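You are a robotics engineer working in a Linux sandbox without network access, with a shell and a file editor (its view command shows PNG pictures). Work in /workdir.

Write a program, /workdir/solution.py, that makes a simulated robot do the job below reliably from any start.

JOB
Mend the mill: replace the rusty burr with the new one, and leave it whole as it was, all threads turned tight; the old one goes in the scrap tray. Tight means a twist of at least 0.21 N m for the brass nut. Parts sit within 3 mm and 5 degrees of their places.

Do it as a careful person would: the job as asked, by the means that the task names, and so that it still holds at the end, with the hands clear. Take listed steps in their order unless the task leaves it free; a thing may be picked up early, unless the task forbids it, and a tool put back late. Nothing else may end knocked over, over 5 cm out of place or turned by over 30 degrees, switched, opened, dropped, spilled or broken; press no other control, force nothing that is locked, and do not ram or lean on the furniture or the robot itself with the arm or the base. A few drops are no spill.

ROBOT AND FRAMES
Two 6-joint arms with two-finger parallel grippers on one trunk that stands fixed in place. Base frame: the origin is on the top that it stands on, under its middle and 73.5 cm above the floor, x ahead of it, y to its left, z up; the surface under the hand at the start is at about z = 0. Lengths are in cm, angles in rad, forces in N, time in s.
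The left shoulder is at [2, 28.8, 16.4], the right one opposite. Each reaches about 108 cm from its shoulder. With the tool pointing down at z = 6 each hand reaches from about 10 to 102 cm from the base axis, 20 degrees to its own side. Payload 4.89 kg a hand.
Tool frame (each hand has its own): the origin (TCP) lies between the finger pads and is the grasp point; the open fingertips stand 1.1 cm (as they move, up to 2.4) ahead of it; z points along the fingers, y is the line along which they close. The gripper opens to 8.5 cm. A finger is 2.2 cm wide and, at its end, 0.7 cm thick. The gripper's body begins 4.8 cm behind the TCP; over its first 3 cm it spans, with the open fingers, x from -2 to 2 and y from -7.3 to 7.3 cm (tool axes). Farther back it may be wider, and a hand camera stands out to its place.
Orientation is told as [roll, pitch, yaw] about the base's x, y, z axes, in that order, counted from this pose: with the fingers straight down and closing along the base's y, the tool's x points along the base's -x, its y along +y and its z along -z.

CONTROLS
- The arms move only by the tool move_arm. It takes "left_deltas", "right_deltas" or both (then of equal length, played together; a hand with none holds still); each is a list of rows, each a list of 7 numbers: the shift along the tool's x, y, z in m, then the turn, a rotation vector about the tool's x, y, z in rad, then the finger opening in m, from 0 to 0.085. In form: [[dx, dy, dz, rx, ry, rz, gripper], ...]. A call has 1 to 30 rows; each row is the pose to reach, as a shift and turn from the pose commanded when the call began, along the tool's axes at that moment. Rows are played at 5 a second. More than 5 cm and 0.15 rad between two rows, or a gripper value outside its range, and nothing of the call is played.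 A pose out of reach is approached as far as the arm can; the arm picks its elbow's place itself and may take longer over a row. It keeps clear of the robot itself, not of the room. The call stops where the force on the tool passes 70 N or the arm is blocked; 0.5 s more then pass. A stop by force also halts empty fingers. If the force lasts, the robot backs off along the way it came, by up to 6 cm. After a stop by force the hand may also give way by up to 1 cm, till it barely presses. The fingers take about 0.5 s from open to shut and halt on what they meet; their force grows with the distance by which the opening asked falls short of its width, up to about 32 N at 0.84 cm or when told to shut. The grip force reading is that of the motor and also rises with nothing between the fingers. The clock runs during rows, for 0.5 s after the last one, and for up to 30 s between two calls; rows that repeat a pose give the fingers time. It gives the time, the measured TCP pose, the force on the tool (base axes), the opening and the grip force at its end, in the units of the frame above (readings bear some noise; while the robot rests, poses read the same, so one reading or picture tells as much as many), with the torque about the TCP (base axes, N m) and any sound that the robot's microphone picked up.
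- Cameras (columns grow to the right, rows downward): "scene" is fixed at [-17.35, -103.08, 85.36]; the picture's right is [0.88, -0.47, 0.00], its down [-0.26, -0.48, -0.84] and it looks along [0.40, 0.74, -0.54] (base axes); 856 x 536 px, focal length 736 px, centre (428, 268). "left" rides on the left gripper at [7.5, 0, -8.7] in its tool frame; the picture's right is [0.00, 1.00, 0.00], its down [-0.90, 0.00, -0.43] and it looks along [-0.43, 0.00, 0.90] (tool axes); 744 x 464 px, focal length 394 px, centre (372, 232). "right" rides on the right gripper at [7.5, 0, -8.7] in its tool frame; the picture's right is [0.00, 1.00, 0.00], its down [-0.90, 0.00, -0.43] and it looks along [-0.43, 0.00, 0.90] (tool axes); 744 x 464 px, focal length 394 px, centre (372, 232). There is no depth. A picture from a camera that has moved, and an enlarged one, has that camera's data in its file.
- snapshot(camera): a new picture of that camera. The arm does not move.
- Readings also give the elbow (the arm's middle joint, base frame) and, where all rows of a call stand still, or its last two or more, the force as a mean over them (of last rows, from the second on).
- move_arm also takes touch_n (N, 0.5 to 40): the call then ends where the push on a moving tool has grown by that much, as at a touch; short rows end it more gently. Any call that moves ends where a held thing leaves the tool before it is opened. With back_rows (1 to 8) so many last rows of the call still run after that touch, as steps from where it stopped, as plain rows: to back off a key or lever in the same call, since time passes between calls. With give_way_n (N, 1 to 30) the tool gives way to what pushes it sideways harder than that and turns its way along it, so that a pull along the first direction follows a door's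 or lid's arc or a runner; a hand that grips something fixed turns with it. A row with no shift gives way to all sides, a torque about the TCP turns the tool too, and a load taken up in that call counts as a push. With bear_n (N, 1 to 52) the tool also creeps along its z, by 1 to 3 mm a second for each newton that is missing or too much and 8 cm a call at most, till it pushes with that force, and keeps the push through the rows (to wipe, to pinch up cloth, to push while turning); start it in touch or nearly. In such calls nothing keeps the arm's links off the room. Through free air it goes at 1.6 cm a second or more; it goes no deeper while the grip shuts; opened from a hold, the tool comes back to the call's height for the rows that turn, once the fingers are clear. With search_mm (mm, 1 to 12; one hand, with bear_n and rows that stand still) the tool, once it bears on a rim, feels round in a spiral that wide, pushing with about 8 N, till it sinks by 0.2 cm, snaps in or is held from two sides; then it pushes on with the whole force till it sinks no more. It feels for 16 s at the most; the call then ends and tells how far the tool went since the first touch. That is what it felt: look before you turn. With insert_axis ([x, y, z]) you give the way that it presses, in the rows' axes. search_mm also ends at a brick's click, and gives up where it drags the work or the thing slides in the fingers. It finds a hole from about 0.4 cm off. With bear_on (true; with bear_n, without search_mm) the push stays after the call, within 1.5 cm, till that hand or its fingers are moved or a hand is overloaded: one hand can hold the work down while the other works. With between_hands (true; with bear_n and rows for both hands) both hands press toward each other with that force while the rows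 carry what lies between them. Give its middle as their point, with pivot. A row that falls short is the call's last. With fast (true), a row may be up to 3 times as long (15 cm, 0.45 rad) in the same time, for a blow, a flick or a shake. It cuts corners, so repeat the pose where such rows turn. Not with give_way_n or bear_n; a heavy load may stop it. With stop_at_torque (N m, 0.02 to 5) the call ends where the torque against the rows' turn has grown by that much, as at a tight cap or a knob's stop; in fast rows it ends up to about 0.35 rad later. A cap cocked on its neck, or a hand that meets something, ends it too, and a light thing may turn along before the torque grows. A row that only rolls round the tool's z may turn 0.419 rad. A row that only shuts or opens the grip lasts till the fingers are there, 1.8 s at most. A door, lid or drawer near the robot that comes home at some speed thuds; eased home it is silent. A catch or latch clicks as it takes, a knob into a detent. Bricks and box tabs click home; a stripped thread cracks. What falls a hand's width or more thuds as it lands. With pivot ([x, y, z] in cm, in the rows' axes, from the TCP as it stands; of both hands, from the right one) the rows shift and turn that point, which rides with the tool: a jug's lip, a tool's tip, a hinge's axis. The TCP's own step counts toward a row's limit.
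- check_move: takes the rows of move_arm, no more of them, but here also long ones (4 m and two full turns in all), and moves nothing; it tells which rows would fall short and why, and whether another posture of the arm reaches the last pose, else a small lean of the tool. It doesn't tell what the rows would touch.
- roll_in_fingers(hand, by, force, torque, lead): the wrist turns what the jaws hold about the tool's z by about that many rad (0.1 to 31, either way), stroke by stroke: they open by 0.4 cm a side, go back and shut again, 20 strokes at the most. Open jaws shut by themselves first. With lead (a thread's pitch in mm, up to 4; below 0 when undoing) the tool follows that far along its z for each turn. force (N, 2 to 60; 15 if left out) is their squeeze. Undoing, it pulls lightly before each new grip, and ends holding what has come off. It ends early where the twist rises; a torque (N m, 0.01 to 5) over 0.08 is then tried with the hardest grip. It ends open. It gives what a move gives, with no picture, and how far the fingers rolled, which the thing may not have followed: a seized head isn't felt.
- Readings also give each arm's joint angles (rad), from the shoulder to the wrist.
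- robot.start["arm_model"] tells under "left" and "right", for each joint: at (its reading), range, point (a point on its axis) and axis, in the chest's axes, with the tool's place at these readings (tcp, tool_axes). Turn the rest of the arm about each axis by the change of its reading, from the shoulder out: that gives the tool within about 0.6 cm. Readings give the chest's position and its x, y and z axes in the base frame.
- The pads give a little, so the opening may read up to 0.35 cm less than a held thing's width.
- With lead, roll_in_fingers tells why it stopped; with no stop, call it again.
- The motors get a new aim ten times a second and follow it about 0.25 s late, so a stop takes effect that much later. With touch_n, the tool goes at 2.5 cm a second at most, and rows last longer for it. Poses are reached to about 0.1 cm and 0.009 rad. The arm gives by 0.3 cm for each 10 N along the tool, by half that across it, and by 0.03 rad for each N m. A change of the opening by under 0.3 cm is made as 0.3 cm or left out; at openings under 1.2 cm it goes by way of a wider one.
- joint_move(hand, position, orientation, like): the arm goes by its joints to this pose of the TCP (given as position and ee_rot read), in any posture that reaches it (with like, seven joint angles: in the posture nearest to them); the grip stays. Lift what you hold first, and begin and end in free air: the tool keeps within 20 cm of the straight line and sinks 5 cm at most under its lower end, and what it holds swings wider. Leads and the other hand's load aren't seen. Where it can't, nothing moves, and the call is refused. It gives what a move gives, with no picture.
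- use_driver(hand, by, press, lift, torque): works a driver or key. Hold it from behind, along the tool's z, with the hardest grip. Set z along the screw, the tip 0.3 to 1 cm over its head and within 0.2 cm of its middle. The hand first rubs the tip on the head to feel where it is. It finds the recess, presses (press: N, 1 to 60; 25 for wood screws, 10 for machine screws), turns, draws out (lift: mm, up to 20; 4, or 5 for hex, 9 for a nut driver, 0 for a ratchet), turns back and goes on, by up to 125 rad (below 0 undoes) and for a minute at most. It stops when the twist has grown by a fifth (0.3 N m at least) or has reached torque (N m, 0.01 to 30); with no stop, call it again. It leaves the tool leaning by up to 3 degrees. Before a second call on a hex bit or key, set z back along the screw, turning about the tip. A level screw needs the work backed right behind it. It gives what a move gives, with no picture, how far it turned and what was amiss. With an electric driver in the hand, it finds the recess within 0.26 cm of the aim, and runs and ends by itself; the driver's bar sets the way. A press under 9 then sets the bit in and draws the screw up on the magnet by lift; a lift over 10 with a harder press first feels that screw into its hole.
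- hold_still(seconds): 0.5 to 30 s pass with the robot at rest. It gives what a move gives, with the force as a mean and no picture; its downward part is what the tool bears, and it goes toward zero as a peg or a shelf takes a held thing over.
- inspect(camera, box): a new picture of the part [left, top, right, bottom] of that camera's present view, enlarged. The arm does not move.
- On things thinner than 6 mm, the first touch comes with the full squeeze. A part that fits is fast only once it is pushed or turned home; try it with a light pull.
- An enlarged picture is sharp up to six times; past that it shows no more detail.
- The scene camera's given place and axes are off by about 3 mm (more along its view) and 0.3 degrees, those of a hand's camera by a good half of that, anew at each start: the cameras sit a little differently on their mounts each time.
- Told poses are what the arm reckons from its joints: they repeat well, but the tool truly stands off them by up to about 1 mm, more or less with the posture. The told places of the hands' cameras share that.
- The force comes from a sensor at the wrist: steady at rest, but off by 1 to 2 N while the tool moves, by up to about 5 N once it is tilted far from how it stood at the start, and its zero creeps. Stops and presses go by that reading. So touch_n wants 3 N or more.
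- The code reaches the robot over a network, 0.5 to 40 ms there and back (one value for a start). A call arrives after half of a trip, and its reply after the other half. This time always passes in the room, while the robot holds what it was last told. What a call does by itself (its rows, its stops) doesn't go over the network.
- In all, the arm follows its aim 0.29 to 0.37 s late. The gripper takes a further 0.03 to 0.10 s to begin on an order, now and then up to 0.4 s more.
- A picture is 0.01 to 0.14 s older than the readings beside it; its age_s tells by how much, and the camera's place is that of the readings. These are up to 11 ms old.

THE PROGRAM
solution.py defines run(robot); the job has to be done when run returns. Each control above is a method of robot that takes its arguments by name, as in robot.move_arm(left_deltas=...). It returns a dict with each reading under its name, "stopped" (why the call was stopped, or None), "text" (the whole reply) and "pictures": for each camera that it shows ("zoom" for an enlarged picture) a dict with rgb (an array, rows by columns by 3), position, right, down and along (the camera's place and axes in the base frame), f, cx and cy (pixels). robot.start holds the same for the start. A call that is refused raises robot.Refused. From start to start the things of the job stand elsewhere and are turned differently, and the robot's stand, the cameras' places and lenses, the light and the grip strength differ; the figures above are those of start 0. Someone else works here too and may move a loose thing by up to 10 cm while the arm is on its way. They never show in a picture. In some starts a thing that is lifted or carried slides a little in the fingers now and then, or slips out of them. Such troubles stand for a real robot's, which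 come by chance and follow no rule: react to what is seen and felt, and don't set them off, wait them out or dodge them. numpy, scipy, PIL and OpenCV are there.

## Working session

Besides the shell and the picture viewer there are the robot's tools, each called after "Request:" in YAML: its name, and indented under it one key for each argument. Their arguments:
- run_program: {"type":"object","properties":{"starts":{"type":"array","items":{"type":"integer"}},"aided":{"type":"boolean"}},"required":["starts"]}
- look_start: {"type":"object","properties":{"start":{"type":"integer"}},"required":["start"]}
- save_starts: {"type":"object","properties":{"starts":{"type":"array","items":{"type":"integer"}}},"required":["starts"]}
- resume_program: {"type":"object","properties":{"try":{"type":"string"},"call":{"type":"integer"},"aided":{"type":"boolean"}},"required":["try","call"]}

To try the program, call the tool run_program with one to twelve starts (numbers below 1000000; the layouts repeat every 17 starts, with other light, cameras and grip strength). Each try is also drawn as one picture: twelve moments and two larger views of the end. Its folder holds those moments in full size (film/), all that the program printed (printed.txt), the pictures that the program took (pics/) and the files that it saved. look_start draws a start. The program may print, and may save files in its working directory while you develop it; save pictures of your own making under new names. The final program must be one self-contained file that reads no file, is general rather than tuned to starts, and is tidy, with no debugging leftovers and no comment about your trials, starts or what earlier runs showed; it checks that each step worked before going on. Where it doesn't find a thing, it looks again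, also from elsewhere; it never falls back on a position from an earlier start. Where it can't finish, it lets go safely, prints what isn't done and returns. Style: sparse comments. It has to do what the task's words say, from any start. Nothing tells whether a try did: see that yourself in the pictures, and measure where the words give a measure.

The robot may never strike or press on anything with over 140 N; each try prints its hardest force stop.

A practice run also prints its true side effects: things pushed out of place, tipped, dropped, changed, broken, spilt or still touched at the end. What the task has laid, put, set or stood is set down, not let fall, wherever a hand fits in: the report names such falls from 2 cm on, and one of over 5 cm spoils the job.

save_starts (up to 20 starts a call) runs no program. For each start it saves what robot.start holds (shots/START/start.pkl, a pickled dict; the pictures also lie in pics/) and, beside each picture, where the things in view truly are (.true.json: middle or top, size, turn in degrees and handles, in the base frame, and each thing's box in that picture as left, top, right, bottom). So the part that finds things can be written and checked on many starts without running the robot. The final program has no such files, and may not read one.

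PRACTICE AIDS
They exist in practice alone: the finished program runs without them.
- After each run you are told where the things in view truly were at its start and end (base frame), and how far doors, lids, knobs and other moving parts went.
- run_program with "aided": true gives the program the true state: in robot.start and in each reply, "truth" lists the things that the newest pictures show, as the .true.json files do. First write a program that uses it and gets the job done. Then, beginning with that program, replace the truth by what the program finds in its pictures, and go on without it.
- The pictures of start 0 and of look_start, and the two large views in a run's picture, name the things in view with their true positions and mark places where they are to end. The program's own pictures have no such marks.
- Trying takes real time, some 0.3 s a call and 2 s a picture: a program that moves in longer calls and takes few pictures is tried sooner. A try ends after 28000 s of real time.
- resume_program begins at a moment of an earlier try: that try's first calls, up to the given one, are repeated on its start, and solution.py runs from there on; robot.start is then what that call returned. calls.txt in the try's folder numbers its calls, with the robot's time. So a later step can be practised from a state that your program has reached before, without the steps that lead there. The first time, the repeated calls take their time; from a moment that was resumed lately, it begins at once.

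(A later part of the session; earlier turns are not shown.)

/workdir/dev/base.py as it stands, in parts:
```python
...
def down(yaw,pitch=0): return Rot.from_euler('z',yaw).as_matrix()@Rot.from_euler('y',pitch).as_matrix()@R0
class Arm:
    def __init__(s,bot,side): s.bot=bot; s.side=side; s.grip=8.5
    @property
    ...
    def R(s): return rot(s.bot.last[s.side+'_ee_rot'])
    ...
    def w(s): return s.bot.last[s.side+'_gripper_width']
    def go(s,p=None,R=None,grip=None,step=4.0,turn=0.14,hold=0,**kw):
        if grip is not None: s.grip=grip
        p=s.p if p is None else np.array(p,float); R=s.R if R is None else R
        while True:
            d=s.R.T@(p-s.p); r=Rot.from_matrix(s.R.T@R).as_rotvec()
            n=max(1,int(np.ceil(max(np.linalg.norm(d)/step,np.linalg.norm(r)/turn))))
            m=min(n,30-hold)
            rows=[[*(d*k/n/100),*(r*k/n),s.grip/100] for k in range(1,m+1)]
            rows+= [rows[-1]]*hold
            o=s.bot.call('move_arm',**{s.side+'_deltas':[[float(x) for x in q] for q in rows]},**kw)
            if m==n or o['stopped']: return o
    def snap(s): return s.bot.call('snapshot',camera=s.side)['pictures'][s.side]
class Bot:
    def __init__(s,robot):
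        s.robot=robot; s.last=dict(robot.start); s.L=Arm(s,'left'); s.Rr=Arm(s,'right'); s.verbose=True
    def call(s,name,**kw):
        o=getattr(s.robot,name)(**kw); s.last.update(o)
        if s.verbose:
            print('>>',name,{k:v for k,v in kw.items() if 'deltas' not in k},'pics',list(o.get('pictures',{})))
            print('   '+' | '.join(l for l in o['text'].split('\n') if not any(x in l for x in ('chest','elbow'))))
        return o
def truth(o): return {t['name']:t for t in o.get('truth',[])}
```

Request:
run_program:
  starts: [0]
  aided: true

```text
start 0: the program ran to its end; ended at 21 s after 26 calls; force stops 0; side effects: none; picture: runs/002_start0/film.png
truly, at the start (base frame, cm): mill base middle [26.7, 7.1, 10.3], turned -138.0 degrees; new burr middle [41.5, -14.7, 4.9], turned 68.0 degrees; mill hopper middle [26.7, 7.1, 12.2], turned -138.0 degrees; mill crank middle [23.1, 3.9, 18.9], turned -138.0 degrees; spacer middle [26.7, 7.1, 18.8], turned -138.0 degrees; brass nut middle [26.7, 7.1, 20.1], turned -138.0 degrees; rusty burr middle [26.7, 7.1, 13.4], turned -138.0 degrees; mill scrap top [35.6, -28.1, 0.4], turned -105.0 degrees; leaflet middle [61.5, 6.7, 13.3], turned -94.0 degrees
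truly, at the end (base frame, cm): mill base middle [26.7, 7.1, 10.3], turned -138.0 degrees; new burr middle [41.5, -14.7, 4.9], turned 68.0 degrees; mill hopper middle [26.7, 7.1, 12.2], turned -138.0 degrees; mill crank middle [23.1, 3.9, 18.9], turned -138.0 degrees; spacer middle [26.7, 7.1, 18.8], turned -138.0 degrees; brass nut middle [26.7, 7.1, 20.1], turned -138.0 degrees; rusty burr middle [26.7, 7.1, 13.4], turned -138.0 degrees; mill scrap top [35.6, -28.1, 0.4], turned -105.0 degrees; scrap tray middle [35.6, -28.1, 1.4], turned -105.0 degrees; leaflet middle [61.5, 6.7, 13.3], turned -94.0 degrees
ht_ee_rot: [0.002, -0.002, 0.0] | right_contact_force: [-0.1, -0.4, 0.0] | right_torque: [0.05, 0.0, 0.01] | right_gripper_width: 8.53 | right_grasp_force: 0.2 | right_joint angles: [0.679, -0.278, 0.0, 1.925, 1.649, 1.571, 0.679] | right joints allow a turn about the tool's z of: [2.269, -3.665]
>> move_arm {} pics []
   time: 15.7 | left_position: [39.94, 45.02, 41.97] | left_ee_rot: [0.002, -0.002, -0.002] | left_contact_force: [-0.3, -0.2, -0.3] | left_torque: [0.01, -0.08, 0.0] | left_gripper_width: 8.53 | left_grasp_force: 0.0 | left_joint angles: [-0.492, -0.398, 0.0, 1.696, 1.3, 1.571, -0.494] | right_position: [26.7, -7.99, 19.99] | right_ee_rot: [0.0, -0.595, 1.576] | right_contact_force: [-0.2, -1.1, -2.2] | right_torque: [0.33, -0.03, -0.04] | right_gripper_width: 8.53 | right_grasp_force: 0.0 | right_joint angles: [0.3, -0.483, 0.0, 2.473, 2.183, 1.005, -1.22] | right joints allow a turn about the tool's z of: [4.189, -1.745]
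>> snapshot {'camera': 'right'} pics ['right']
   taken
>> move_arm {} pics []
   time: 18.8 | left_position: [39.94, 45.02, 41.97] | left_ee_rot: [0.002, -0.002, -0.002] | left_contact_force: [-0.3, -0.3, -0.1] | left_torque: [0.04, -0.07, 0.0] | left_gripper_width: 8.53 | left_grasp_force: 0.0 | left_joint angles: [-0.492, -0.398, 0.0, 1.695, 1.3, 1.571, -0.494] | right_position: [26.7, -8.03, 29.98] | right_ee_rot: [0.003, -0.002, -0.002] | right_contact_force: [-0.4, -0.6, -0.1] | right_torque: [0.08, -0.07, 0.0] | right_gripper_width: 8.53 | right_grasp_force: 0.0 | right_joint angles: [0.679, -0.279, 0.0, 1.929, 1.653, 1.569, 0.681] | right joints allow a turn about the tool's z of: [2.269, -3.665]
>> move_arm {} pics []
   time: 20.6 | left_position: [39.94, 45.02, 41.97] | left_ee_rot: [0.002, -0.002, -0.002] | left_contact_force: [-0.3, 0.1, -0.2] | left_torque: [-0.02, -0.06, 0.0] | left_gripper_width: 8.53 | left_grasp_force: 0.1 | left_joint angles: [-0.494, -0.398, 0.0, 1.696, 1.3, 1.571, -0.496] | right_position: [41.39, -14.79, 14.87] | right_ee_rot: [0.002, 0.009, 0.0] | right_contact_force: [-0.2, -0.3, 0.4] | right_torque: [0.04, -0.04, 0.0] | right_gripper_width: 8.53 | right_grasp_force: 0.0 | right_joint angles: [0.349, -0.026, 0.0, 2.124, 2.089, 1.567, 0.349] | right joints allow a turn about the tool's z of: [2.618, -3.316]
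>> snapshot {'camera': 'right'} pics ['right']
   taken
>> inspect {'camera': 'right', 'box': [222, 50, 522, 350]} pics ['zoom']
   1.55 times; it has an f, cx and cy of its own
```

```bash
cd /workdir; ls runs/002_start0 runs/002_start0/*/; cat runs/002_start0/calls.txt; head -c 3000 runs/002_start0/printed.txt
```

```text
runs/002_start0:
calls.txt
film
film.png
pics
printed.txt
solution.py

runs/002_start0/film/:
00_0s.png
01_0s.png
02_5s.png
03_5s.png
04_5s.png
05_11s.png
06_11s.png
07_19s.png
08_19s.png
09_19s.png
10_21s.png
11_21s.png

runs/002_start0/pics/:
000_left.json
000_left.png
000_right.json
000_right.png
000_scene.json
000_scene.png
005_right.json
005_right.png
006_zoom.json
006_zoom.png
007_zoom.json
007_zoom.png
008_zoom.json
008_zoom.png
009_zoom.json
009_zoom.png
010_zoom.json
010_zoom.png
011_zoom.json
011_zoom.png
014_right.json
014_right.png
016_right.json
016_right.png
017_zoom.json
017_zoom.png
020_right.json
020_right.png
021_zoom.json
021_zoom.png
024_right.json
024_right.png
028_right.json
028_right.png
029_zoom.json
029_zoom.png
1 2.3 s move_arm
2 4.1 s move_arm
3 5.3 s move_arm
4 5.4 s snapshot
5 5.4 s inspect
6 5.5 s inspect
7 5.5 s inspect
8 5.6 s inspect
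9 5.6 s inspect
10 5.7 s inspect
11 7.1 s move_arm
12 8.5 s move_arm
13 8.6 s snapshot
14 9.8 s move_arm
15 9.9 s snapshot
16 9.9 s inspect
17 11.0 s move_arm
18 11.0 s snapshot
19 11.0 s inspect
20 12.7 s move_arm
21 15.7 s move_arm
22 15.8 s snapshot
23 18.8 s move_arm
24 20.6 s move_arm
25 20.7 s snapshot
26 20.7 s inspect
[{'name': 'mill base', 'centre': [26.7, 7.1, 10.3], 'size': [16.4, 16.5, 20.7], 'yaw': -138.0, 'tilt': 0, 'foot_top_z': [0.0, 20.7]}, {'name': 'new burr', 'centre': [41.5, -14.7, 4.9], 'size': [6.1, 6.1, 9.8], 'yaw': 68.0, 'tilt': 0, 'foot_top_z': [0.0, 9.8]}, {'name': 'mill hopper', 'centre': [26.7, 7.1, 12.2], 'size': [11.6, 11.3, 7.4], 'yaw': -138.0, 'tilt': 0, 'foot_top_z': [8.5, 15.9]}, {'name': 'mill crank', 'centre': [23.1, 3.9, 18.9], 'size': [12.9, 3.4, 4.2], 'yaw': -138.0, 'tilt': 1, 'foot_top_z': [16.7, 21.2]}, {'name': 'spacer', 'centre': [26.7, 7.1, 18.8], 'size': [2.9, 2.7, 0.9], 'yaw': -138.0, 'tilt': 0, 'foot_top_z': [18.4, 19.3]}, {'name': 'brass nut', 'centre': [26.7, 7.1, 20.1], 'size': [3.2, 3.0, 1.7], 'yaw': -138.0, 'tilt': 0, 'foot_top_z': [19.3, 21.0]}, {'name': 'rusty burr', 'centre': [26.7, 7.1, 13.4], 'size': [6.1, 6.1, 9.8], 'yaw': -138.0, 'tilt': 0, 'foot_top_z': [8.5, 18.3]}, {'name': 'mill scrap', 'top': [35.6, -28.1, 0.4], 'size': [11.4, 11.4], 'yaw': -105.0}, {'name': 'leaflet', 'centre': [61.5, 6.7, 13.3], 'size': [42.0, 19.3, 26.5], 'yaw': -94.0, 'tilt': 0, 'foot_top_z': [0.0, 26.5]}]
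['Refused', 'start']
>> move_arm {} pics []
   time: 2.3 | left_position: [39.95, 45.03, 41.98] | left_ee_rot: [-0.003, -0.004, -0.002] | left_contact_force: [-0.1, -0.1, -0.2] | left_torque: [0.01, -0.03, -0.01] | left_gripper_width: 8.53 | left_grasp_force: 0.0 | left_joint angles: [-0.497, -0.398, 0.0, 1.695, 1.299, 1.567, -0.499] | right_position: [44.67, -16.05, 43.47] | right_ee_rot: [0.0, 0.002, -0.002] | right_contact_force: [0.1, 0.0, -0.1] | right_torque: [0.0, 0.01, 0.01] | right_gripper_width: 8.53 | right_grasp_force: 0.0 | right_joint angles: [0.298, -0.082, 0.0, 1.422, 1.339, 1.571, 0.3] | left joints allow a turn about the tool's z of: [2.443, -3.491]
>> move_arm {} pics []
   time: 4.1 | left_position: [39.94, 45.03, 41.97] | left_ee_rot: [0.002, -0.002, -0.002] | left_contact_force: [0.1, -0.1, 0.0] | left_torque: [0.01, -0.02, -0.01] | left_gripper_width: 8.53 | left_grasp_force: 0.2 | left_joint angles: [-0.492, -0.398, 0.0, 1.695, 1.3, 1.571, -0.494] | right_position: [44.98, 3.98, 36.02] | right_ee_rot: [-0.004, -0.497, 0.002] | right_contact_force: [0.5, 1.1, 0.0] | right_torque: [-0.14, 0.04, -0.05] | right_gripper_width: 8.53 | right_grasp_force: 0.1 | right_joint angles: [0.78, 0.087, 0.0, 1.613, 2.065, 1.915, 0.716] | right joints allow a turn about the tool's z of: [2.269, -3.665]
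>> move_arm {} pics []
   time: 5.3 | left_position: [39.94, 45.02, 41.97] | left_ee_rot: [0.002, -0.002, -0.002] | left_contact_force: [-0.2, -0.1, 0.0] | left_torque: [0.01, -0.08, -0.01] | left_gripper_width: 8.53 | left_grasp_force: 0.1 | left_joint angles: [-0.494, -0.398, 0.0, 1.695, 1.3, 1.571, -0.494] | right_position: [42.02, 6.09, 26.01] | right_ee_rot: [0.007, -0.503, -0.005] | right_contact_force: [0.4, 1.3, 0.4] | right_torque: [-0.16, 0.07, -0.07] | right_gripper_width: 8.53 | right_grasp_force: 0.0 | right_joint a
```

View /workdir/runs/002_start0/film.png

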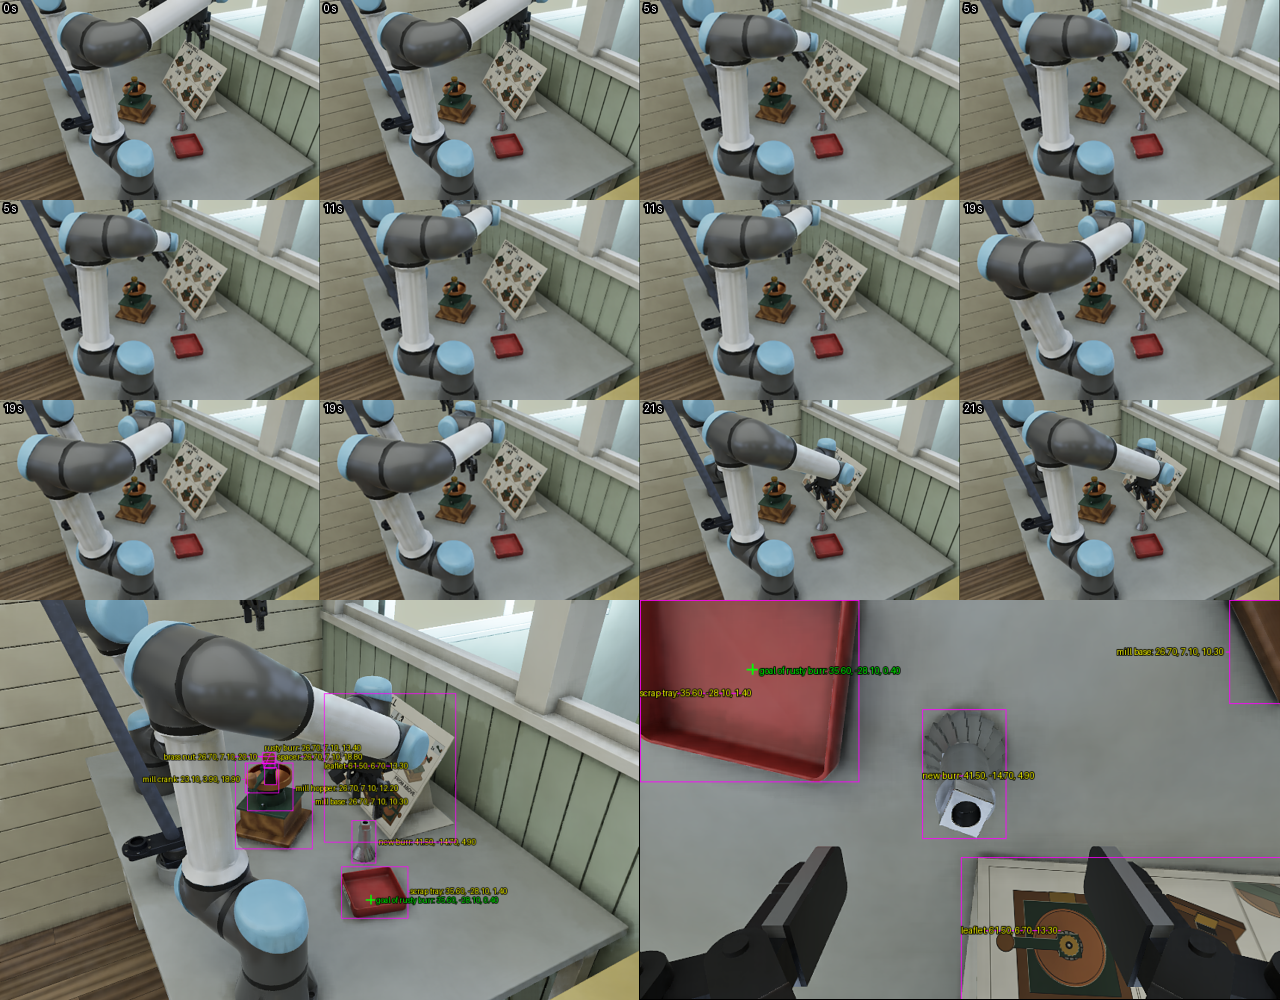

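```bash
cd /workdir; cat > dev/mont.py <<'EOF'
import sys
from PIL import Image, ImageDraw
out,cols=sys.argv[1],int(sys.argv[2]); fs=sys.argv[3:]
sc=1
if fs[0].startswith('s='): sc=float(fs[0][2:]); fs=fs[1:]
ims=[Image.open(f).convert('RGB') for f in fs]
ims=[i.resize((int(i.width*sc),int(i.height*sc)),Image.LANCZOS) if sc!=1 else i for i in ims]
w=max(i.width for i in ims);h=max(i.height for i in ims)
W=Image.new('RGB',(w*cols,h*((len(ims)+cols-1)//cols)))
for k,i in enumerate(ims):
    W.paste(i,((k%cols)*w,(k//cols)*h)); ImageDraw.Draw(W).text(((k%cols)*w+3,(k//cols)*h+3),fs[k][-28:],fill=(255,255,0))
W.save(out)
EOF
P=runs/002_start0/pics; python3 -c "
from PIL import Image
Image.open('$P/005_right.png').rotate(180).resize((1488,928),Image.LANCZOS).save('pics/a.png')"; python3 dev/mont.py pics/b.png 2 $P/014_right.png $P/016_right.png $P/017_zoom.png $P/021_zoom.png $P/024_right.png $P/029_zoom.png
```

```text
(no output)
```

View /workdir/pics/a.png

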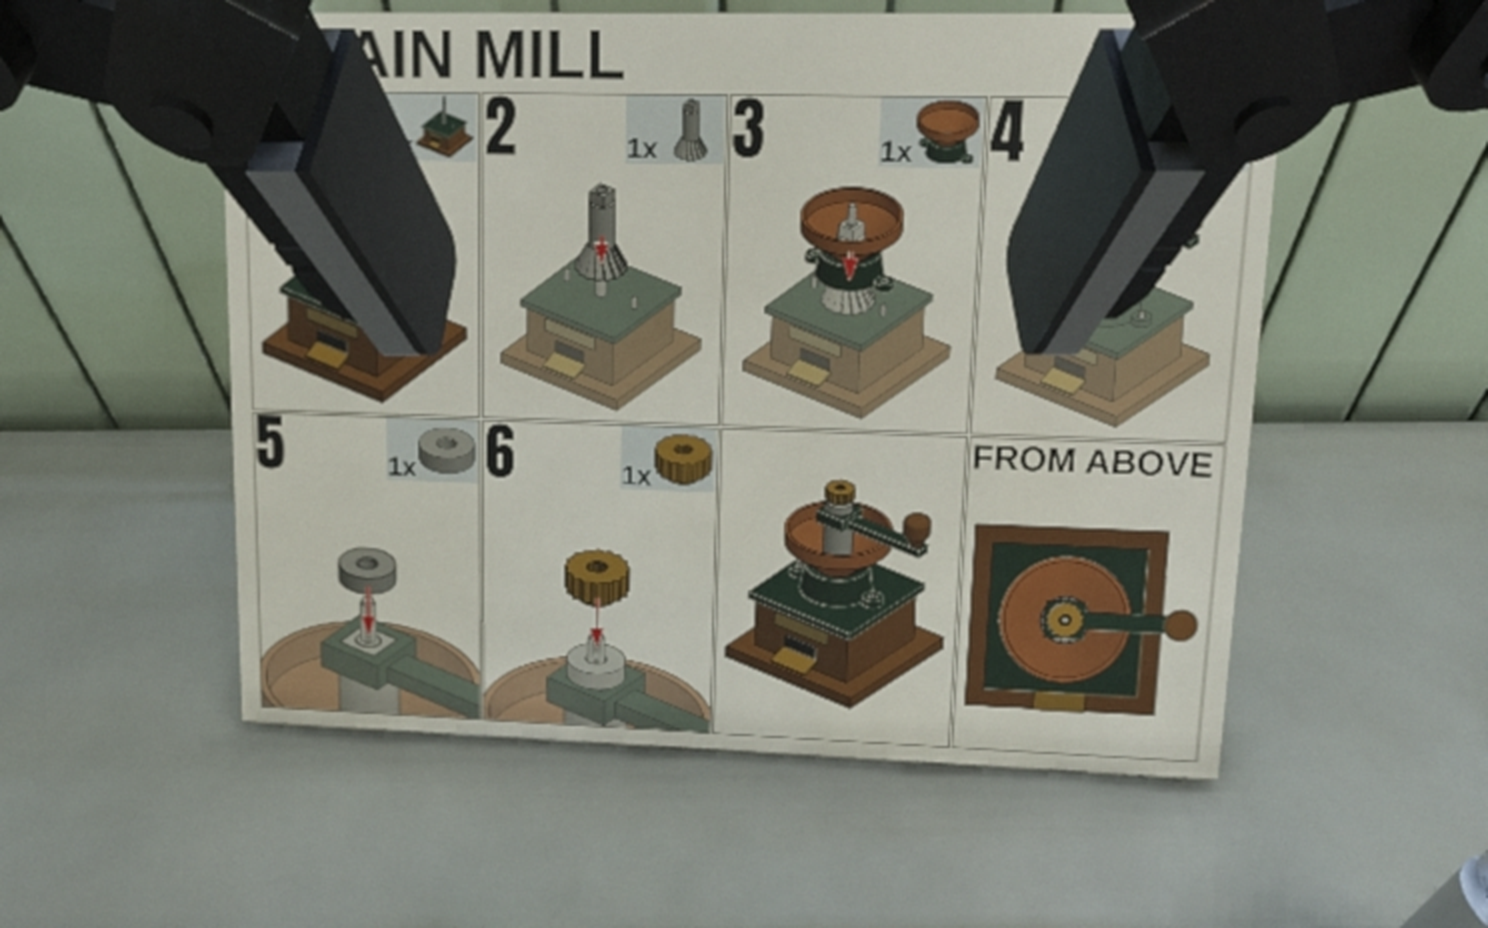

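View /workdir/pics/b.png

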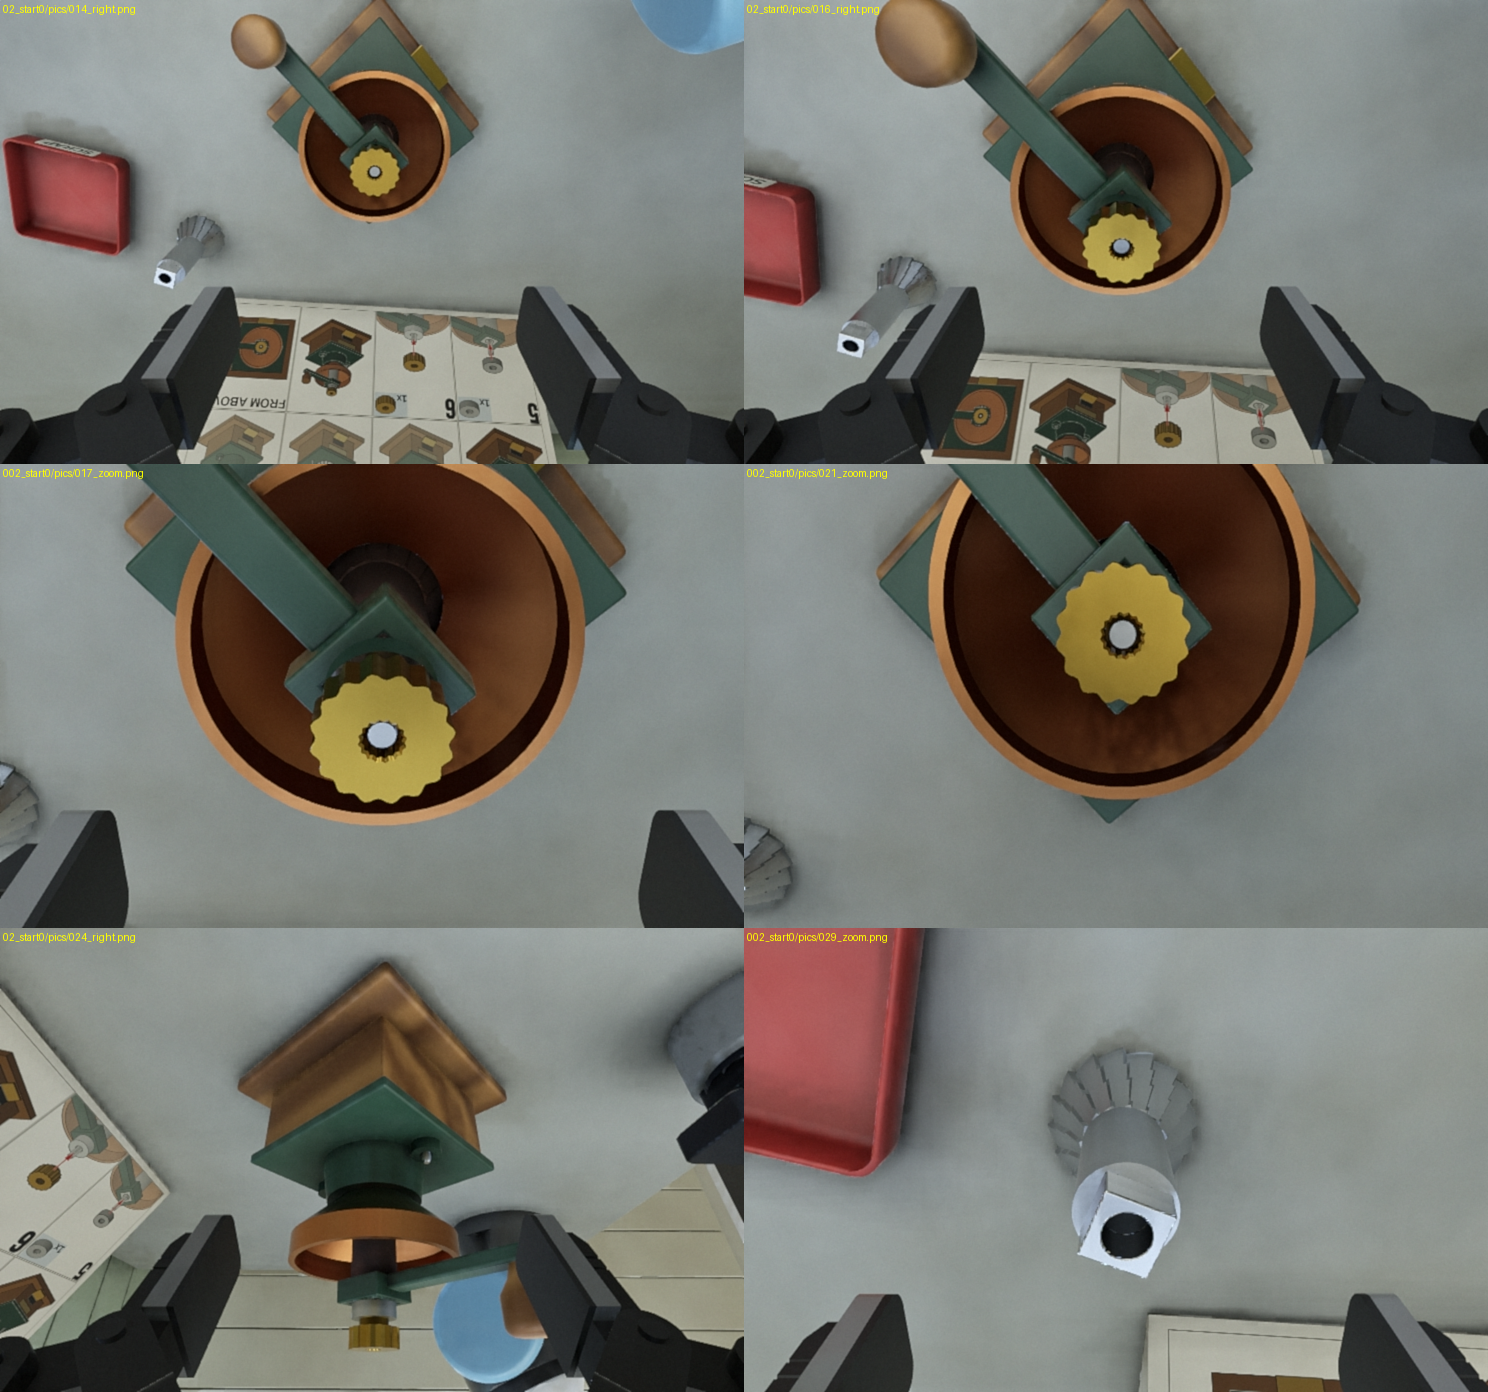

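```bash
cd /workdir; P=runs/002_start0/pics; python3 -c "
from PIL import Image
ims=[Image.open('$P/%03d_zoom.png'%k) for k in (6,7,9,10)]
W=Image.new('RGB',(744*2,465*2))
for k,i in enumerate(ims): W.paste(i,((k%2)*744,(k//2)*465))
W.rotate(180).save('pics/a.png')
print([i.size for i in ims])"; cat $P/017_zoom.json; echo; cat $P/016_right.json
```

```text
[(744, 464), (744, 464), (744, 464), (744, 464)]
{"position": [19.09, 7.04, 34.72], "right": [0.0004, 1.0, 0.0008], "down": [0.9045, -0.0007, 0.4264], "along": [0.4264, 0.0005, -0.9045], "f": 731.8, "cx": 372.0, "cy": 245.0, "age_s": 0.043}
{"position": [19.09, 7.04, 34.72], "right": [0.0004, 1.0, 0.0006], "down": [0.9046, -0.0007, 0.4263], "along": [0.4263, 0.0003, -0.9046], "f": 394.3, "cx": 372.0, "cy": 232.0, "age_s": 0.026}
```

View /workdir/pics/a.png

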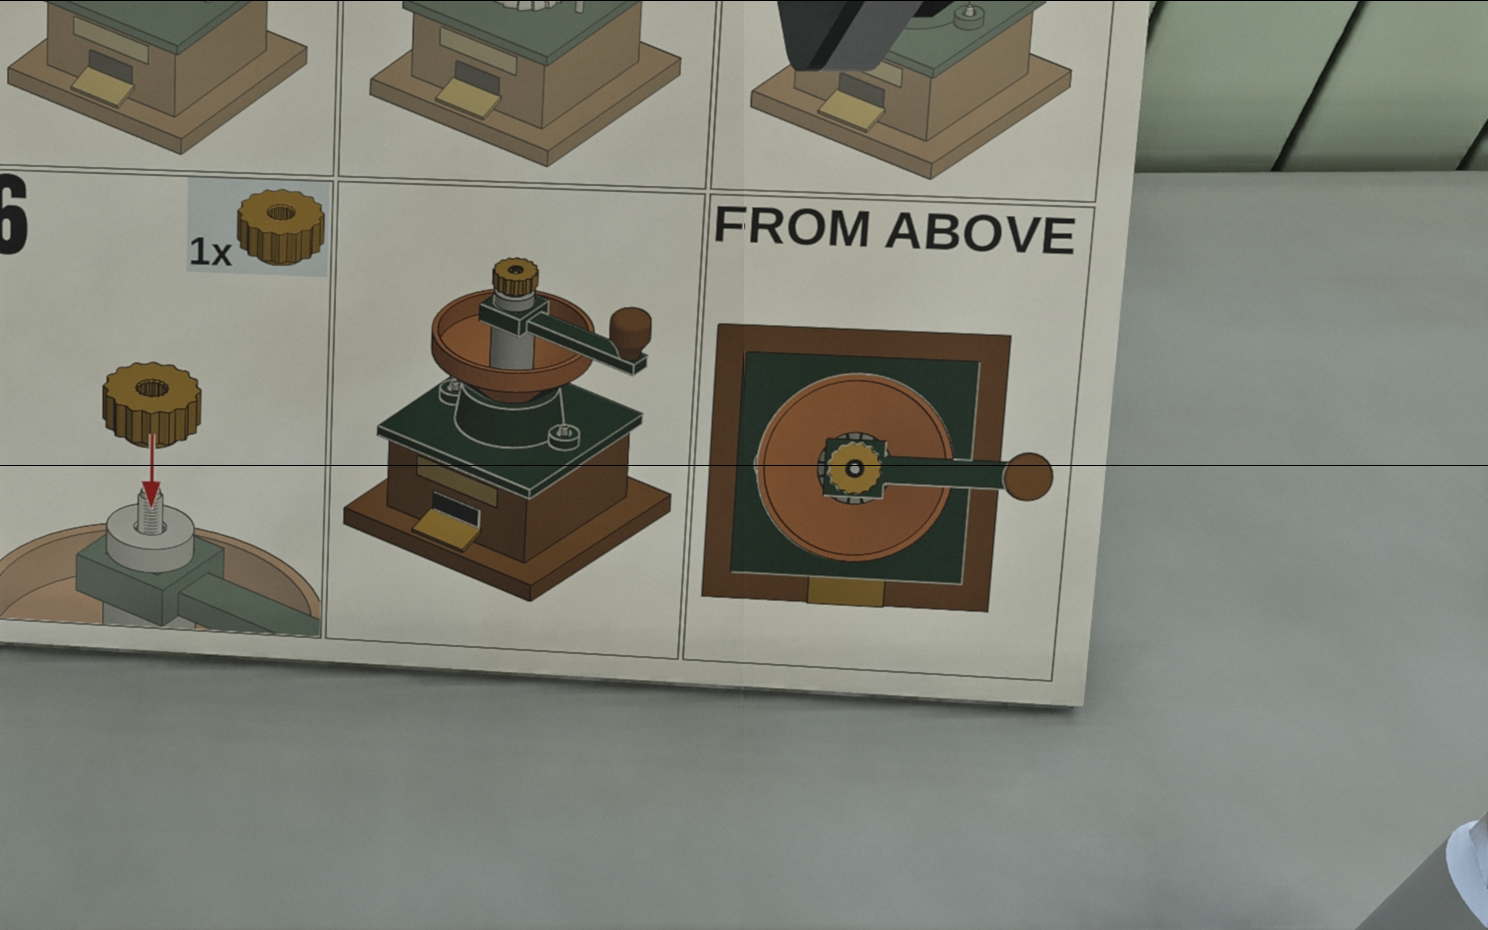

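```bash
cd /workdir; python3 - <<'EOF'
s=open('dev/base.py').read()
s=s.replace("""if not any(x in l for x in ('chest','elbow'))))""","""if not any(x in l for x in ('chest','elbow','joint angles','joints allow',s.mute))).replace('right_','').replace('contact_',''))""").replace("s.verbose=True","s.verbose=True; s.mute='left_'")
s+='''
def tr(b,*names):
    T=truth(b.call('snapshot',camera='scene'))
    for n in names:
        if n in T: print('   TRUE',n,T[n]['centre'],T[n]['yaw'],T[n]['tilt'],T[n]['foot_top_z'])
'''
open('dev/base.py','w').write(s)
EOF
cat > dev/e2.py <<'EOF'
def run(robot):
    b=Bot(robot); A=b.Rr
    b.L.go([40,45,42])
    A.go([26.7,7.1,32],down(0),grip=5)
    A.go([26.7,7.1,21.8],down(0),step=2)
    A.go([26.7,7.1,21.8],down(0),step=2)
    A.snap()
    for k in range(8):
        o=b.call('roll_in_fingers',hand='right',by=-6.28,force=30,torque=0.6,lead=-1.0)
        tr(b,'brass nut','mill base','mill crank')
    A.snap()
EOF
cat dev/base.py dev/e2.py > solution.py
```

```text
(no output)
```

Request:
run_program:
  starts: [0]
  aided: true

```text
start 0: the program ran to its end; ended at 256 s after 22 calls; force stops 0; side effects: mill nut is still touched; picture: runs/003_start0/film.png
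truly, at the start (base frame, cm): mill base middle [26.7, 7.1, 10.3], turned -138.0 degrees; new burr middle [41.5, -14.7, 4.9], turned 68.0 degrees; mill hopper middle [26.7, 7.1, 12.2], turned -138.0 degrees; mill crank middle [23.1, 3.9, 18.9], turned -138.0 degrees; spacer middle [26.7, 7.1, 18.8], turned -138.0 degrees; brass nut middle [26.7, 7.1, 20.1], turned -138.0 degrees; rusty burr middle [26.7, 7.1, 13.4], turned -138.0 degrees; mill scrap top [35.6, -28.1, 0.4], turned -105.0 degrees; leaflet middle [61.5, 6.7, 13.3], turned -94.0 degrees
truly, at the end (base frame, cm): mill base middle [26.7, 7.1, 10.3], turned -138.0 degrees; new burr middle [41.5, -14.7, 4.9], turned 68.0 degrees; mill hopper middle [26.7, 7.1, 12.2], turned -138.0 degrees; mill crank middle [23.1, 3.8, 18.7], turned -138.0 degrees; spacer middle [26.7, 7.1, 18.9], turned -137.0 degrees; brass nut middle [26.7, 7.1, 21.4], turned 55.0 degrees; rusty burr middle [26.7, 7.1, 13.4], turned -138.0 degrees; mill scrap top [35.6, -28.1, 0.4], turned -105.0 degrees; leaflet middle [61.5, 6.7, 13.3], turned -94.0 degrees; scrap tray middle [35.6, -28.1, 1.4], turned -105.0 degrees
10.3] -138.0 0 [0.0, 20.7]
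   TRUE mill crank [23.1, 3.8, 18.7] -138.0 5 [16.1, 21.4]
>> roll_in_fingers {'hand': 'right', 'by': -6.28, 'force': 30, 'torque': 0.6, 'lead': -1.0} pics []
   time: 170.8 | position: [26.74, 7.07, 22.24] | ee_rot: [0.011, -0.01, 3.135] | force: [-0.4, 0.0, 0.1] | mean force: [-0.29, -0.08, 0.06] | torque: [0.01, -0.07, 0.0] | gripper_width: 4.52 | grasp_force: 0.2 | fingers rolled: -6.283 | strokes: 3
>> snapshot {'camera': 'scene'} pics ['scene']
   taken
   TRUE brass nut [26.7, 7.1, 20.7] -144.0 0 [19.9, 21.6]
   TRUE mill base [26.7, 7.1, 10.3] -138.0 0 [0.0, 20.7]
   TRUE mill crank [23.1, 3.8, 18.7] -138.0 5 [16.1, 21.4]
>> roll_in_fingers {'hand': 'right', 'by': -6.28, 'force': 30, 'torque': 0.6, 'lead': -1.0} pics []
   time: 205.6 | position: [26.66, 7.06, 22.38] | ee_rot: [0.005, 0.003, 3.138] | force: [-0.3, 0.1, 0.3] | mean force: [-0.3, 0.0, 0.32] | torque: [0.01, -0.04, 0.01] | gripper_width: 4.52 | grasp_force: 0.1 | fingers rolled: -6.283 | strokes: 3
>> snapshot {'camera': 'scene'} pics ['scene']
   taken
   TRUE brass nut [26.7, 7.1, 20.9] -144.0 0 [20.0, 21.7]
   TRUE mill base [26.7, 7.1, 10.3] -138.0 0 [0.0, 20.7]
   TRUE mill crank [23.1, 3.8, 18.7] -138.0 5 [16.1, 21.4]
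>> roll_in_fingers {'hand': 'right', 'by': -6.28, 'force': 30, 'torque': 0.6, 'lead': -1.0} pics []
   time: 223.7 | position: [26.68, 7.06, 22.88] | ee_rot: [0.005, 0.005, -2.801] | force: [-0.6, 0.0, -0.6] | torque: [0.01, -0.09, 0.0] | gripper_width: 2.99 | grasp_force: 31.4 | fingers rolled: -3.491 | strokes: 2 | stopped: it has come off its thread and is still held
>> snapshot {'camera': 'scene'} pics ['scene']
   taken
   TRUE brass nut [26.7, 7.0, 21.3] 56.0 1 [20.5, 22.2]
   TRUE mill base [26.7, 7.1, 10.3] -138.0 0 [0.0, 20.7]
   TRUE mill crank [23.1, 3.8, 18.7] -138.0 5 [16.1, 21.4]
>> roll_in_fingers {'hand': 'right', 'by': -6.28, 'force': 30, 'torque': 0.6, 'lead': -1.0} pics []
   time: 255.8 | position: [26.61, 7.06, 23.43] | ee_rot: [0.004, 0.002, -2.805] | force: [-0.4, 0.1, -0.9] | torque: [0.01, -0.06, 0.0] | gripper_width: 2.99 | grasp_force: 31.6 | fingers rolled: -6.283 | strokes: 3 | stopped: it has come off its thread and is still held
>> snapshot {'camera': 'scene'} pics ['scene']
   taken
   TRUE brass nut [26.7, 7.1, 21.4] 55.0 1 [20.5, 22.2]
   TRUE mill base [26.7, 7.1, 10.3] -138.0 0 [0.0, 20.7]
   TRUE mill crank [23.1, 3.8, 18.7] -138.0 5 [16.1, 21.4]
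>> snapshot {'camera': 'right'} pics ['right']
   taken
```

```bash
cd /workdir; grep -v -e taken -e snapshot -e 'mill base' runs/003_start0/printed.txt | cut -c1-290 | head -32; ls runs/003_start0/pics | grep right.png
```

```text
>> move_arm {} pics []
   time: 2.3 | position: [44.67, -16.05, 43.47] | ee_rot: [0.0, 0.002, -0.002] | force: [0.1, 0.0, -0.1] | torque: [0.0, 0.01, 0.01] | gripper_width: 8.53 | grasp_force: 0.0
>> move_arm {} pics []
   time: 4.5 | position: [26.64, 7.1, 32.0] | ee_rot: [-0.005, 0.0, -0.002] | force: [-0.3, -0.5, 0.3] | torque: [0.09, -0.07, 0.0] | gripper_width: 4.99 | grasp_force: 0.1
>> move_arm {} pics []
   time: 6.3 | position: [26.8, 7.14, 21.84] | ee_rot: [0.003, 0.0, -0.002] | force: [-0.5, -0.2, 0.3] | torque: [0.02, -0.08, 0.03] | gripper_width: 4.99 | grasp_force: 0.0
>> move_arm {} pics []
   time: 7.2 | position: [26.64, 7.08, 21.72] | ee_rot: [0.003, 0.0, 0.007] | force: [-0.4, -0.4, 0.0] | torque: [0.07, -0.06, 0.01] | gripper_width: 4.99 | grasp_force: 0.1
>> roll_in_fingers {'hand': 'right', 'by': -6.28, 'force': 30, 'torque': 0.6, 'lead': -1.0} pics []
   time: 33.1 | position: [26.68, 7.05, 21.86] | ee_rot: [0.002, -0.004, -3.142] | force: [-0.1, -0.2, 0.0] | mean force: [-0.24, -0.13, -0.34] | torque: [0.04, -0.01, 0.01] | gripper_width: 4.63 | grasp_force: 0.0 | fingers rolled: -6.283 | strokes: 3
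   TRUE brass nut [26.7, 7.1, 20.2] -141.0 0 [19.4, 21.1]
   TRUE mill crank [23.1, 3.8, 18.8] -138.0 4 [16.2, 21.3]
>> roll_in_fingers {'hand': 'right', 'by': -6.28, 'force': 30, 'torque': 0.6, 'lead': -1.0} pics []
   time: 68.0 | position: [26.68, 7.06, 21.94] | ee_rot: [0.007, -0.004, 3.137] | force: [-0.5, -0.2, 0.0] | mean force: [-0.25, -0.26, 0.02] | torque: [0.06, -0.09, 0.01] | gripper_width: 4.52 | grasp_force: 0.2 | fingers rolled: -6.283 | strokes: 3
   TRUE brass nut [26.7, 7.1, 20.4] -143.0 0 [19.5, 21.2]
   TRUE mill crank [23.1, 3.8, 18.7] -138.0 5 [16.1, 21.4]
>> roll_in_fingers {'hand': 'right', 'by': -6.28, 'force': 30, 'torque': 0.6, 'lead': -1.0} pics []
   time: 102.0 | position: [26.67, 7.05, 22.05] | ee_rot: [0.0, 0.004, 3.138] | force: [-0.2, 0.0, 0.0] | mean force: [-0.25, 0.01, -0.1] | torque: [0.02, -0.03, 0.0] | gripper_width: 4.52 | grasp_force: 0.0 | fingers rolled: -6.283 | strokes: 3
   TRUE brass nut [26.7, 7.1, 20.5] -144.0 0 [19.6, 21.3]
   TRUE mill crank [23.1, 3.8, 18.7] -138.0 5 [16.1, 21.4]
>> roll_in_fingers {'hand': 'right', 'by': -6.28, 'force': 30, 'torque': 0.6, 'lead': -1.0} pics []
   time: 135.7 | position: [26.7, 7.04, 22.17] | ee_rot: [-0.003, -0.002, 3.133] | force: [-0.5, 0.0, 0.0] | mean force: [-0.32, 0.02, 0.1] | torque: [0.0, -0.06, 0.0] | gripper_width: 4.52 | grasp_force: 0.1 | fingers rolled: -6.283 | strokes: 3
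   TRUE brass nut [26.7, 7.1, 20.6] -144.0 0 [19.8, 21.5]
   TRUE mill crank [23.1, 3.8, 18.7] -138.0 5 [16.1, 21.4]
>> roll_in_fingers {'hand': 'right', 'by': -6.28, 'force': 30, 'torque': 0.6, 'lead': -1.0} pics []
   time: 170.8 | position: [26.74, 7.07, 22.24] | ee_rot: [0.011, -0.01, 3.135] | force: [-0.4, 0.0, 0.1] | mean force: [-0.29, -0.08, 0.06] | torque: [0.01, -0.07, 0.0] | gripper_width: 4.52 | grasp_force: 0.2 | fingers rolled: -6.283 | strokes: 3
   TRUE brass nut [26.7, 7.1, 20.7] -144.0 0 [19.9, 21.6]
   TRUE mill crank [23.1, 3.8, 18.7] -138.0 5 [16.1, 21.4]
>> roll_in_fingers {'hand': 'right', 'by': -6.28, 'force': 30, 'torque': 0.6, 'lead': -1.0} pics []
   time: 205.6 | position: [26.66, 7.06, 22.38] | ee_rot: [0.005, 0.003, 3.138] | force: [-0.3, 0.1, 0.3] | mean force: [-0.3, 0.0, 0.32] | torque: [0.01, -0.04, 0.01] | gripper_width: 4.52 | grasp_force: 0.1 | fingers rolled: -6.283 | strokes: 3
   TRUE brass nut [26.7, 7.1, 20.9] -144.0 0 [20.0, 21.7]
   TRUE mill crank [23.1, 3.8, 18.7] -138.0 5 [16.1, 21.4]
000_right.png
006_right.png
031_right.png
```

```bash
cd /workdir; cat runs/003_start0/calls.txt | sed -n 16,20p; python3 - <<'EOF'
s=open('dev/base.py').read()
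s=s.replace("s.side=side; s.grip=8.5","s.side=side; s.grip=8.5; s.sync()")
s=s.replace("    def go(s,","    def sync(s): s.cp=s.p; s.cR=s.R\n    def go(s,")
s=s.replace("p=s.p if p is None else np.array(p,float); R=s.R if R is None else R","p=s.cp if p is None else np.array(p,float); R=s.cR if R is None else R")
s=s.replace("d=s.R.T@(p-s.p); r=Rot.from_matrix(s.R.T@R).as_rotvec()","d=s.cR.T@(p-s.cp); r=Rot.from_matrix(s.cR.T@R).as_rotvec()")
s=s.replace("            if m==n or o['stopped']: return o","""            s.cp=s.cp+s.cR@d*m/n; s.cR=s.cR@Rot.from_rotvec(r*m/n).as_matrix()
            if o['stopped'] or 'bear_n' in kw: s.sync()
            if s.bot.verbose: print('   err mm',np.round((s.p-s.cp)*10,1),'mrad',np.round(Rot.from_matrix(s.R@s.cR.T).as_rotvec()*1e3))
            if m==n or o['stopped']: return o""")
s+='''
def zoom(b,side,P,half):
    """enlarge around a world point; half in cm"""
    A=b.L if side=='left' else b.Rr
    c=A.p+A.R@np.array([7.5,0,-8.7]); d=A.R.T@(np.array(P)-c)
    z=d@[-0.427,0,0.904]; u=372+394.3*d[1]/z; v=232+394.3*(d@[-0.904,0,-0.427])/z; h=394.3*half/z
    return b.call('inspect',camera=side,box=[int(max(0,u-h*1.6)),int(max(0,v-h)),int(min(744,u+h*1.6)),int(min(464,v+h))])['pictures']['zoom']
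'''
open('dev/base.py','w').write(s)
EOF
cat > dev/e3.py <<'EOF'
def run(robot):
    b=Bot(robot); A=b.Rr; A.grip=0
    M=np.array([26.7,7.1,0]); Z=np.array([0,0,1.]); my=np.radians(-138)
    A.go(A.p+2.5*Z,step=1)
    zoom(b,'right',M+22*Z,3)
    A.go(M+27*Z,down(0))
    A.go([30,-12,27]); 
    for k in range(3): A.go()
    for k in range(5): A.go(A.cp+[0.03,0,0])
    for k in range(5): A.go(A.cp+[-0.03,0,0])
    for k in range(3): A.go(A.cp+[0,0.05,0],hold=3)
    A.go([28,-12,4]); A.go([28,-12,2],touch_n=4,step=0.3)
    A.go(grip=5); A.go(A.cp+6*Z); tr(b,'brass nut')
    A.go(A.cp*[1,1,0]+27*Z); A.go(M+26*Z,grip=8.5)
    zoom(b,'right',M+19*Z,3)
    A.go(M+[7.5,0,24]); zoom(b,'right',M+19*Z,2.5)
    A.go(M+[0,0,24],grip=4.5); 
    A.go(M+[0,0,24],down(my+np.pi)); 
    A.go(M+[0,0,20],touch_n=4,step=0.3,grip=3.3)
    A.go(A.cp+0.1*Z)
    A.go(grip=0)
    A.go(A.cp+3*Z,step=0.5); tr(b,'spacer','mill crank')
    zoom(b,'right',M+21*Z,3)
    A.go(M+27*Z,down(0)); A.go([21,-12,27]); A.go([21,-12,4]); A.go([21,-12,1.5],touch_n=4,step=0.3)
    A.go(grip=5); A.go(A.cp+6*Z); tr(b,'spacer')
    A.go(A.cp*[1,1,0]+27*Z); A.go(M+26*Z,grip=8.5)
    zoom(b,'right',M+19*Z,3)
    A.go(M+[7.5,0,24]); zoom(b,'right',M+18.3*Z,2.5)
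    A.go(M+[0,0,26]);
    A.go(M+[0,0,26],down(my+np.pi)); A.snap()
EOF
cat dev/base.py dev/e3.py > solution.py
```

```text
16 205.6 s roll_in_fingers
17 205.6 s snapshot
18 223.7 s roll_in_fingers
19 223.7 s snapshot
20 255.8 s roll_in_fingers
```

Request:
resume_program:
  try: "003_start0"
  call: 18
  aided: true

```text
start 0: the program ran to its end; ended at 279 s after 53 calls; force stops 0; side effects: none; picture: runs/004_start0/film.png
truly, at the start (base frame, cm): mill base middle [26.7, 7.1, 10.3], turned -138.0 degrees; new burr middle [41.5, -14.7, 4.9], turned 68.0 degrees; mill hopper middle [26.7, 7.1, 12.2], turned -138.0 degrees; mill crank middle [23.1, 3.9, 18.9], turned -138.0 degrees; spacer middle [26.7, 7.1, 18.8], turned -138.0 degrees; brass nut middle [26.7, 7.1, 20.1], turned -138.0 degrees; rusty burr middle [26.7, 7.1, 13.4], turned -138.0 degrees; mill scrap top [35.6, -28.1, 0.4], turned -105.0 degrees; leaflet middle [61.5, 6.7, 13.3], turned -94.0 degrees
truly, at the end (base frame, cm): mill base middle [26.7, 7.1, 10.3], turned -138.0 degrees; new burr middle [41.5, -14.7, 4.9], turned 68.0 degrees; mill hopper middle [26.7, 7.1, 12.2], turned -138.0 degrees; mill crank middle [23.1, 3.8, 18.7], turned -138.0 degrees; spacer middle [26.7, 7.1, 18.9], turned -137.0 degrees; brass nut middle [13.0, 16.2, 0.9], turned 84.0 degrees; rusty burr middle [26.7, 7.1, 13.4], turned -138.0 degrees; mill scrap top [35.6, -28.1, 0.4], turned -105.0 degrees
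ime: 268.9 | position: [30.15, 25.32, 13.64] | ee_rot: [0.014, 0.015, -3.035] | force: [-0.2, -0.2, 0.1] | torque: [0.04, -0.05, 0.02] | gripper_width: 0.0 | grasp_force: 24.1
   err mm [ 91.5 373.2 121.4] mrad [   24.   -20. -3035.]
>> move_arm {} pics []
   time: 270.1 | position: [30.16, 25.32, 13.63] | ee_rot: [0.012, 0.016, -3.035] | force: [-0.2, -0.2, 0.1] | mean force: [-0.09, -0.21, 0.18] | torque: [0.03, -0.06, 0.02] | gripper_width: 4.97 | grasp_force: 0.0
   err mm [ 91.6 373.2 121.3] mrad [   25.   -17. -3035.]
>> move_arm {} pics []
   time: 271.1 | position: [30.03, 25.35, 19.66] | ee_rot: [0.012, 0.016, -3.035] | force: [-0.1, 0.4, -0.1] | torque: [-0.05, -0.03, 0.0] | gripper_width: 4.97 | grasp_force: 0.1
   err mm [ 90.3 373.5 121.6] mrad [   25.   -17. -3035.]
>> snapshot {'camera': 'scene'} pics ['scene']
   taken
   TRUE spacer [26.7, 7.1, 18.9] -137.0 5 [18.3, 19.5]
>> move_arm {} pics []
   time: 272.9 | position: [29.71, 25.53, 39.08] | ee_rot: [0.012, 0.016, -3.035] | force: [-0.1, 0.2, 0.0] | torque: [-0.01, -0.02, 0.01] | gripper_width: 4.97 | grasp_force: 0.1
   err mm [ 87.1 375.3 120.8] mrad [   25.   -17. -3035.]
>> move_arm {} pics []
   time: 274.5 | position: [26.15, 5.88, 38.28] | ee_rot: [0.009, 0.016, -3.035] | force: [-0.4, -0.6, 0.1] | torque: [0.08, -0.04, 0.02] | gripper_width: 8.53 | grasp_force: 0.0
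   err mm [ -5.5 -12.2 122.8] mrad [   25.   -12. -3035.]
>> inspect {'camera': 'right', 'box': [286, 113, 420, 197]} pics ['zoom']
   5.52 times; it has an f, cx and cy of its own
>> move_arm {} pics []
   time: 275.6 | position: [18.69, 5.16, 36.16] | ee_rot: [0.012, 0.019, -3.035] | force: [0.0, -0.2, 0.2] | torque: [0.05, 0.01, 0.01] | gripper_width: 8.53 | grasp_force: 0.0
   err mm [-155.1  -19.4  121.6] mrad [   30.   -17. -3035.]
>> inspect {'camera': 'right', 'box': [285, 0, 416, 80]} pics ['zoom']
   5.68 times; it has an f, cx and cy of its own
>> move_arm {} pics []
   time: 276.6 | position: [26.16, 5.94, 38.26] | ee_rot: [0.012, 0.012, -3.035] | force: [-0.6, 0.1, -0.3] | torque: [-0.02, -0.1, 0.0] | gripper_width: 8.53 | grasp_force: 0.2
   err mm [ -5.4 -11.6 122.6] mrad [   19.   -17. -3035.]
>> move_arm {} pics []
   time: 278.5 | position: [26.13, 5.95, 38.33] | ee_rot: [0.018, 0.007, -2.3] | force: [0.0, 0.3, -0.4] | torque: [-0.03, -0.01, 0.01] | gripper_width: 8.53 | grasp_force: 0.0
   err mm [ -5.7 -11.5 123.3] mrad [   27.   -12. -3033.]
>> snapshot {'camera': 'right'} pics ['right']
   taken
```

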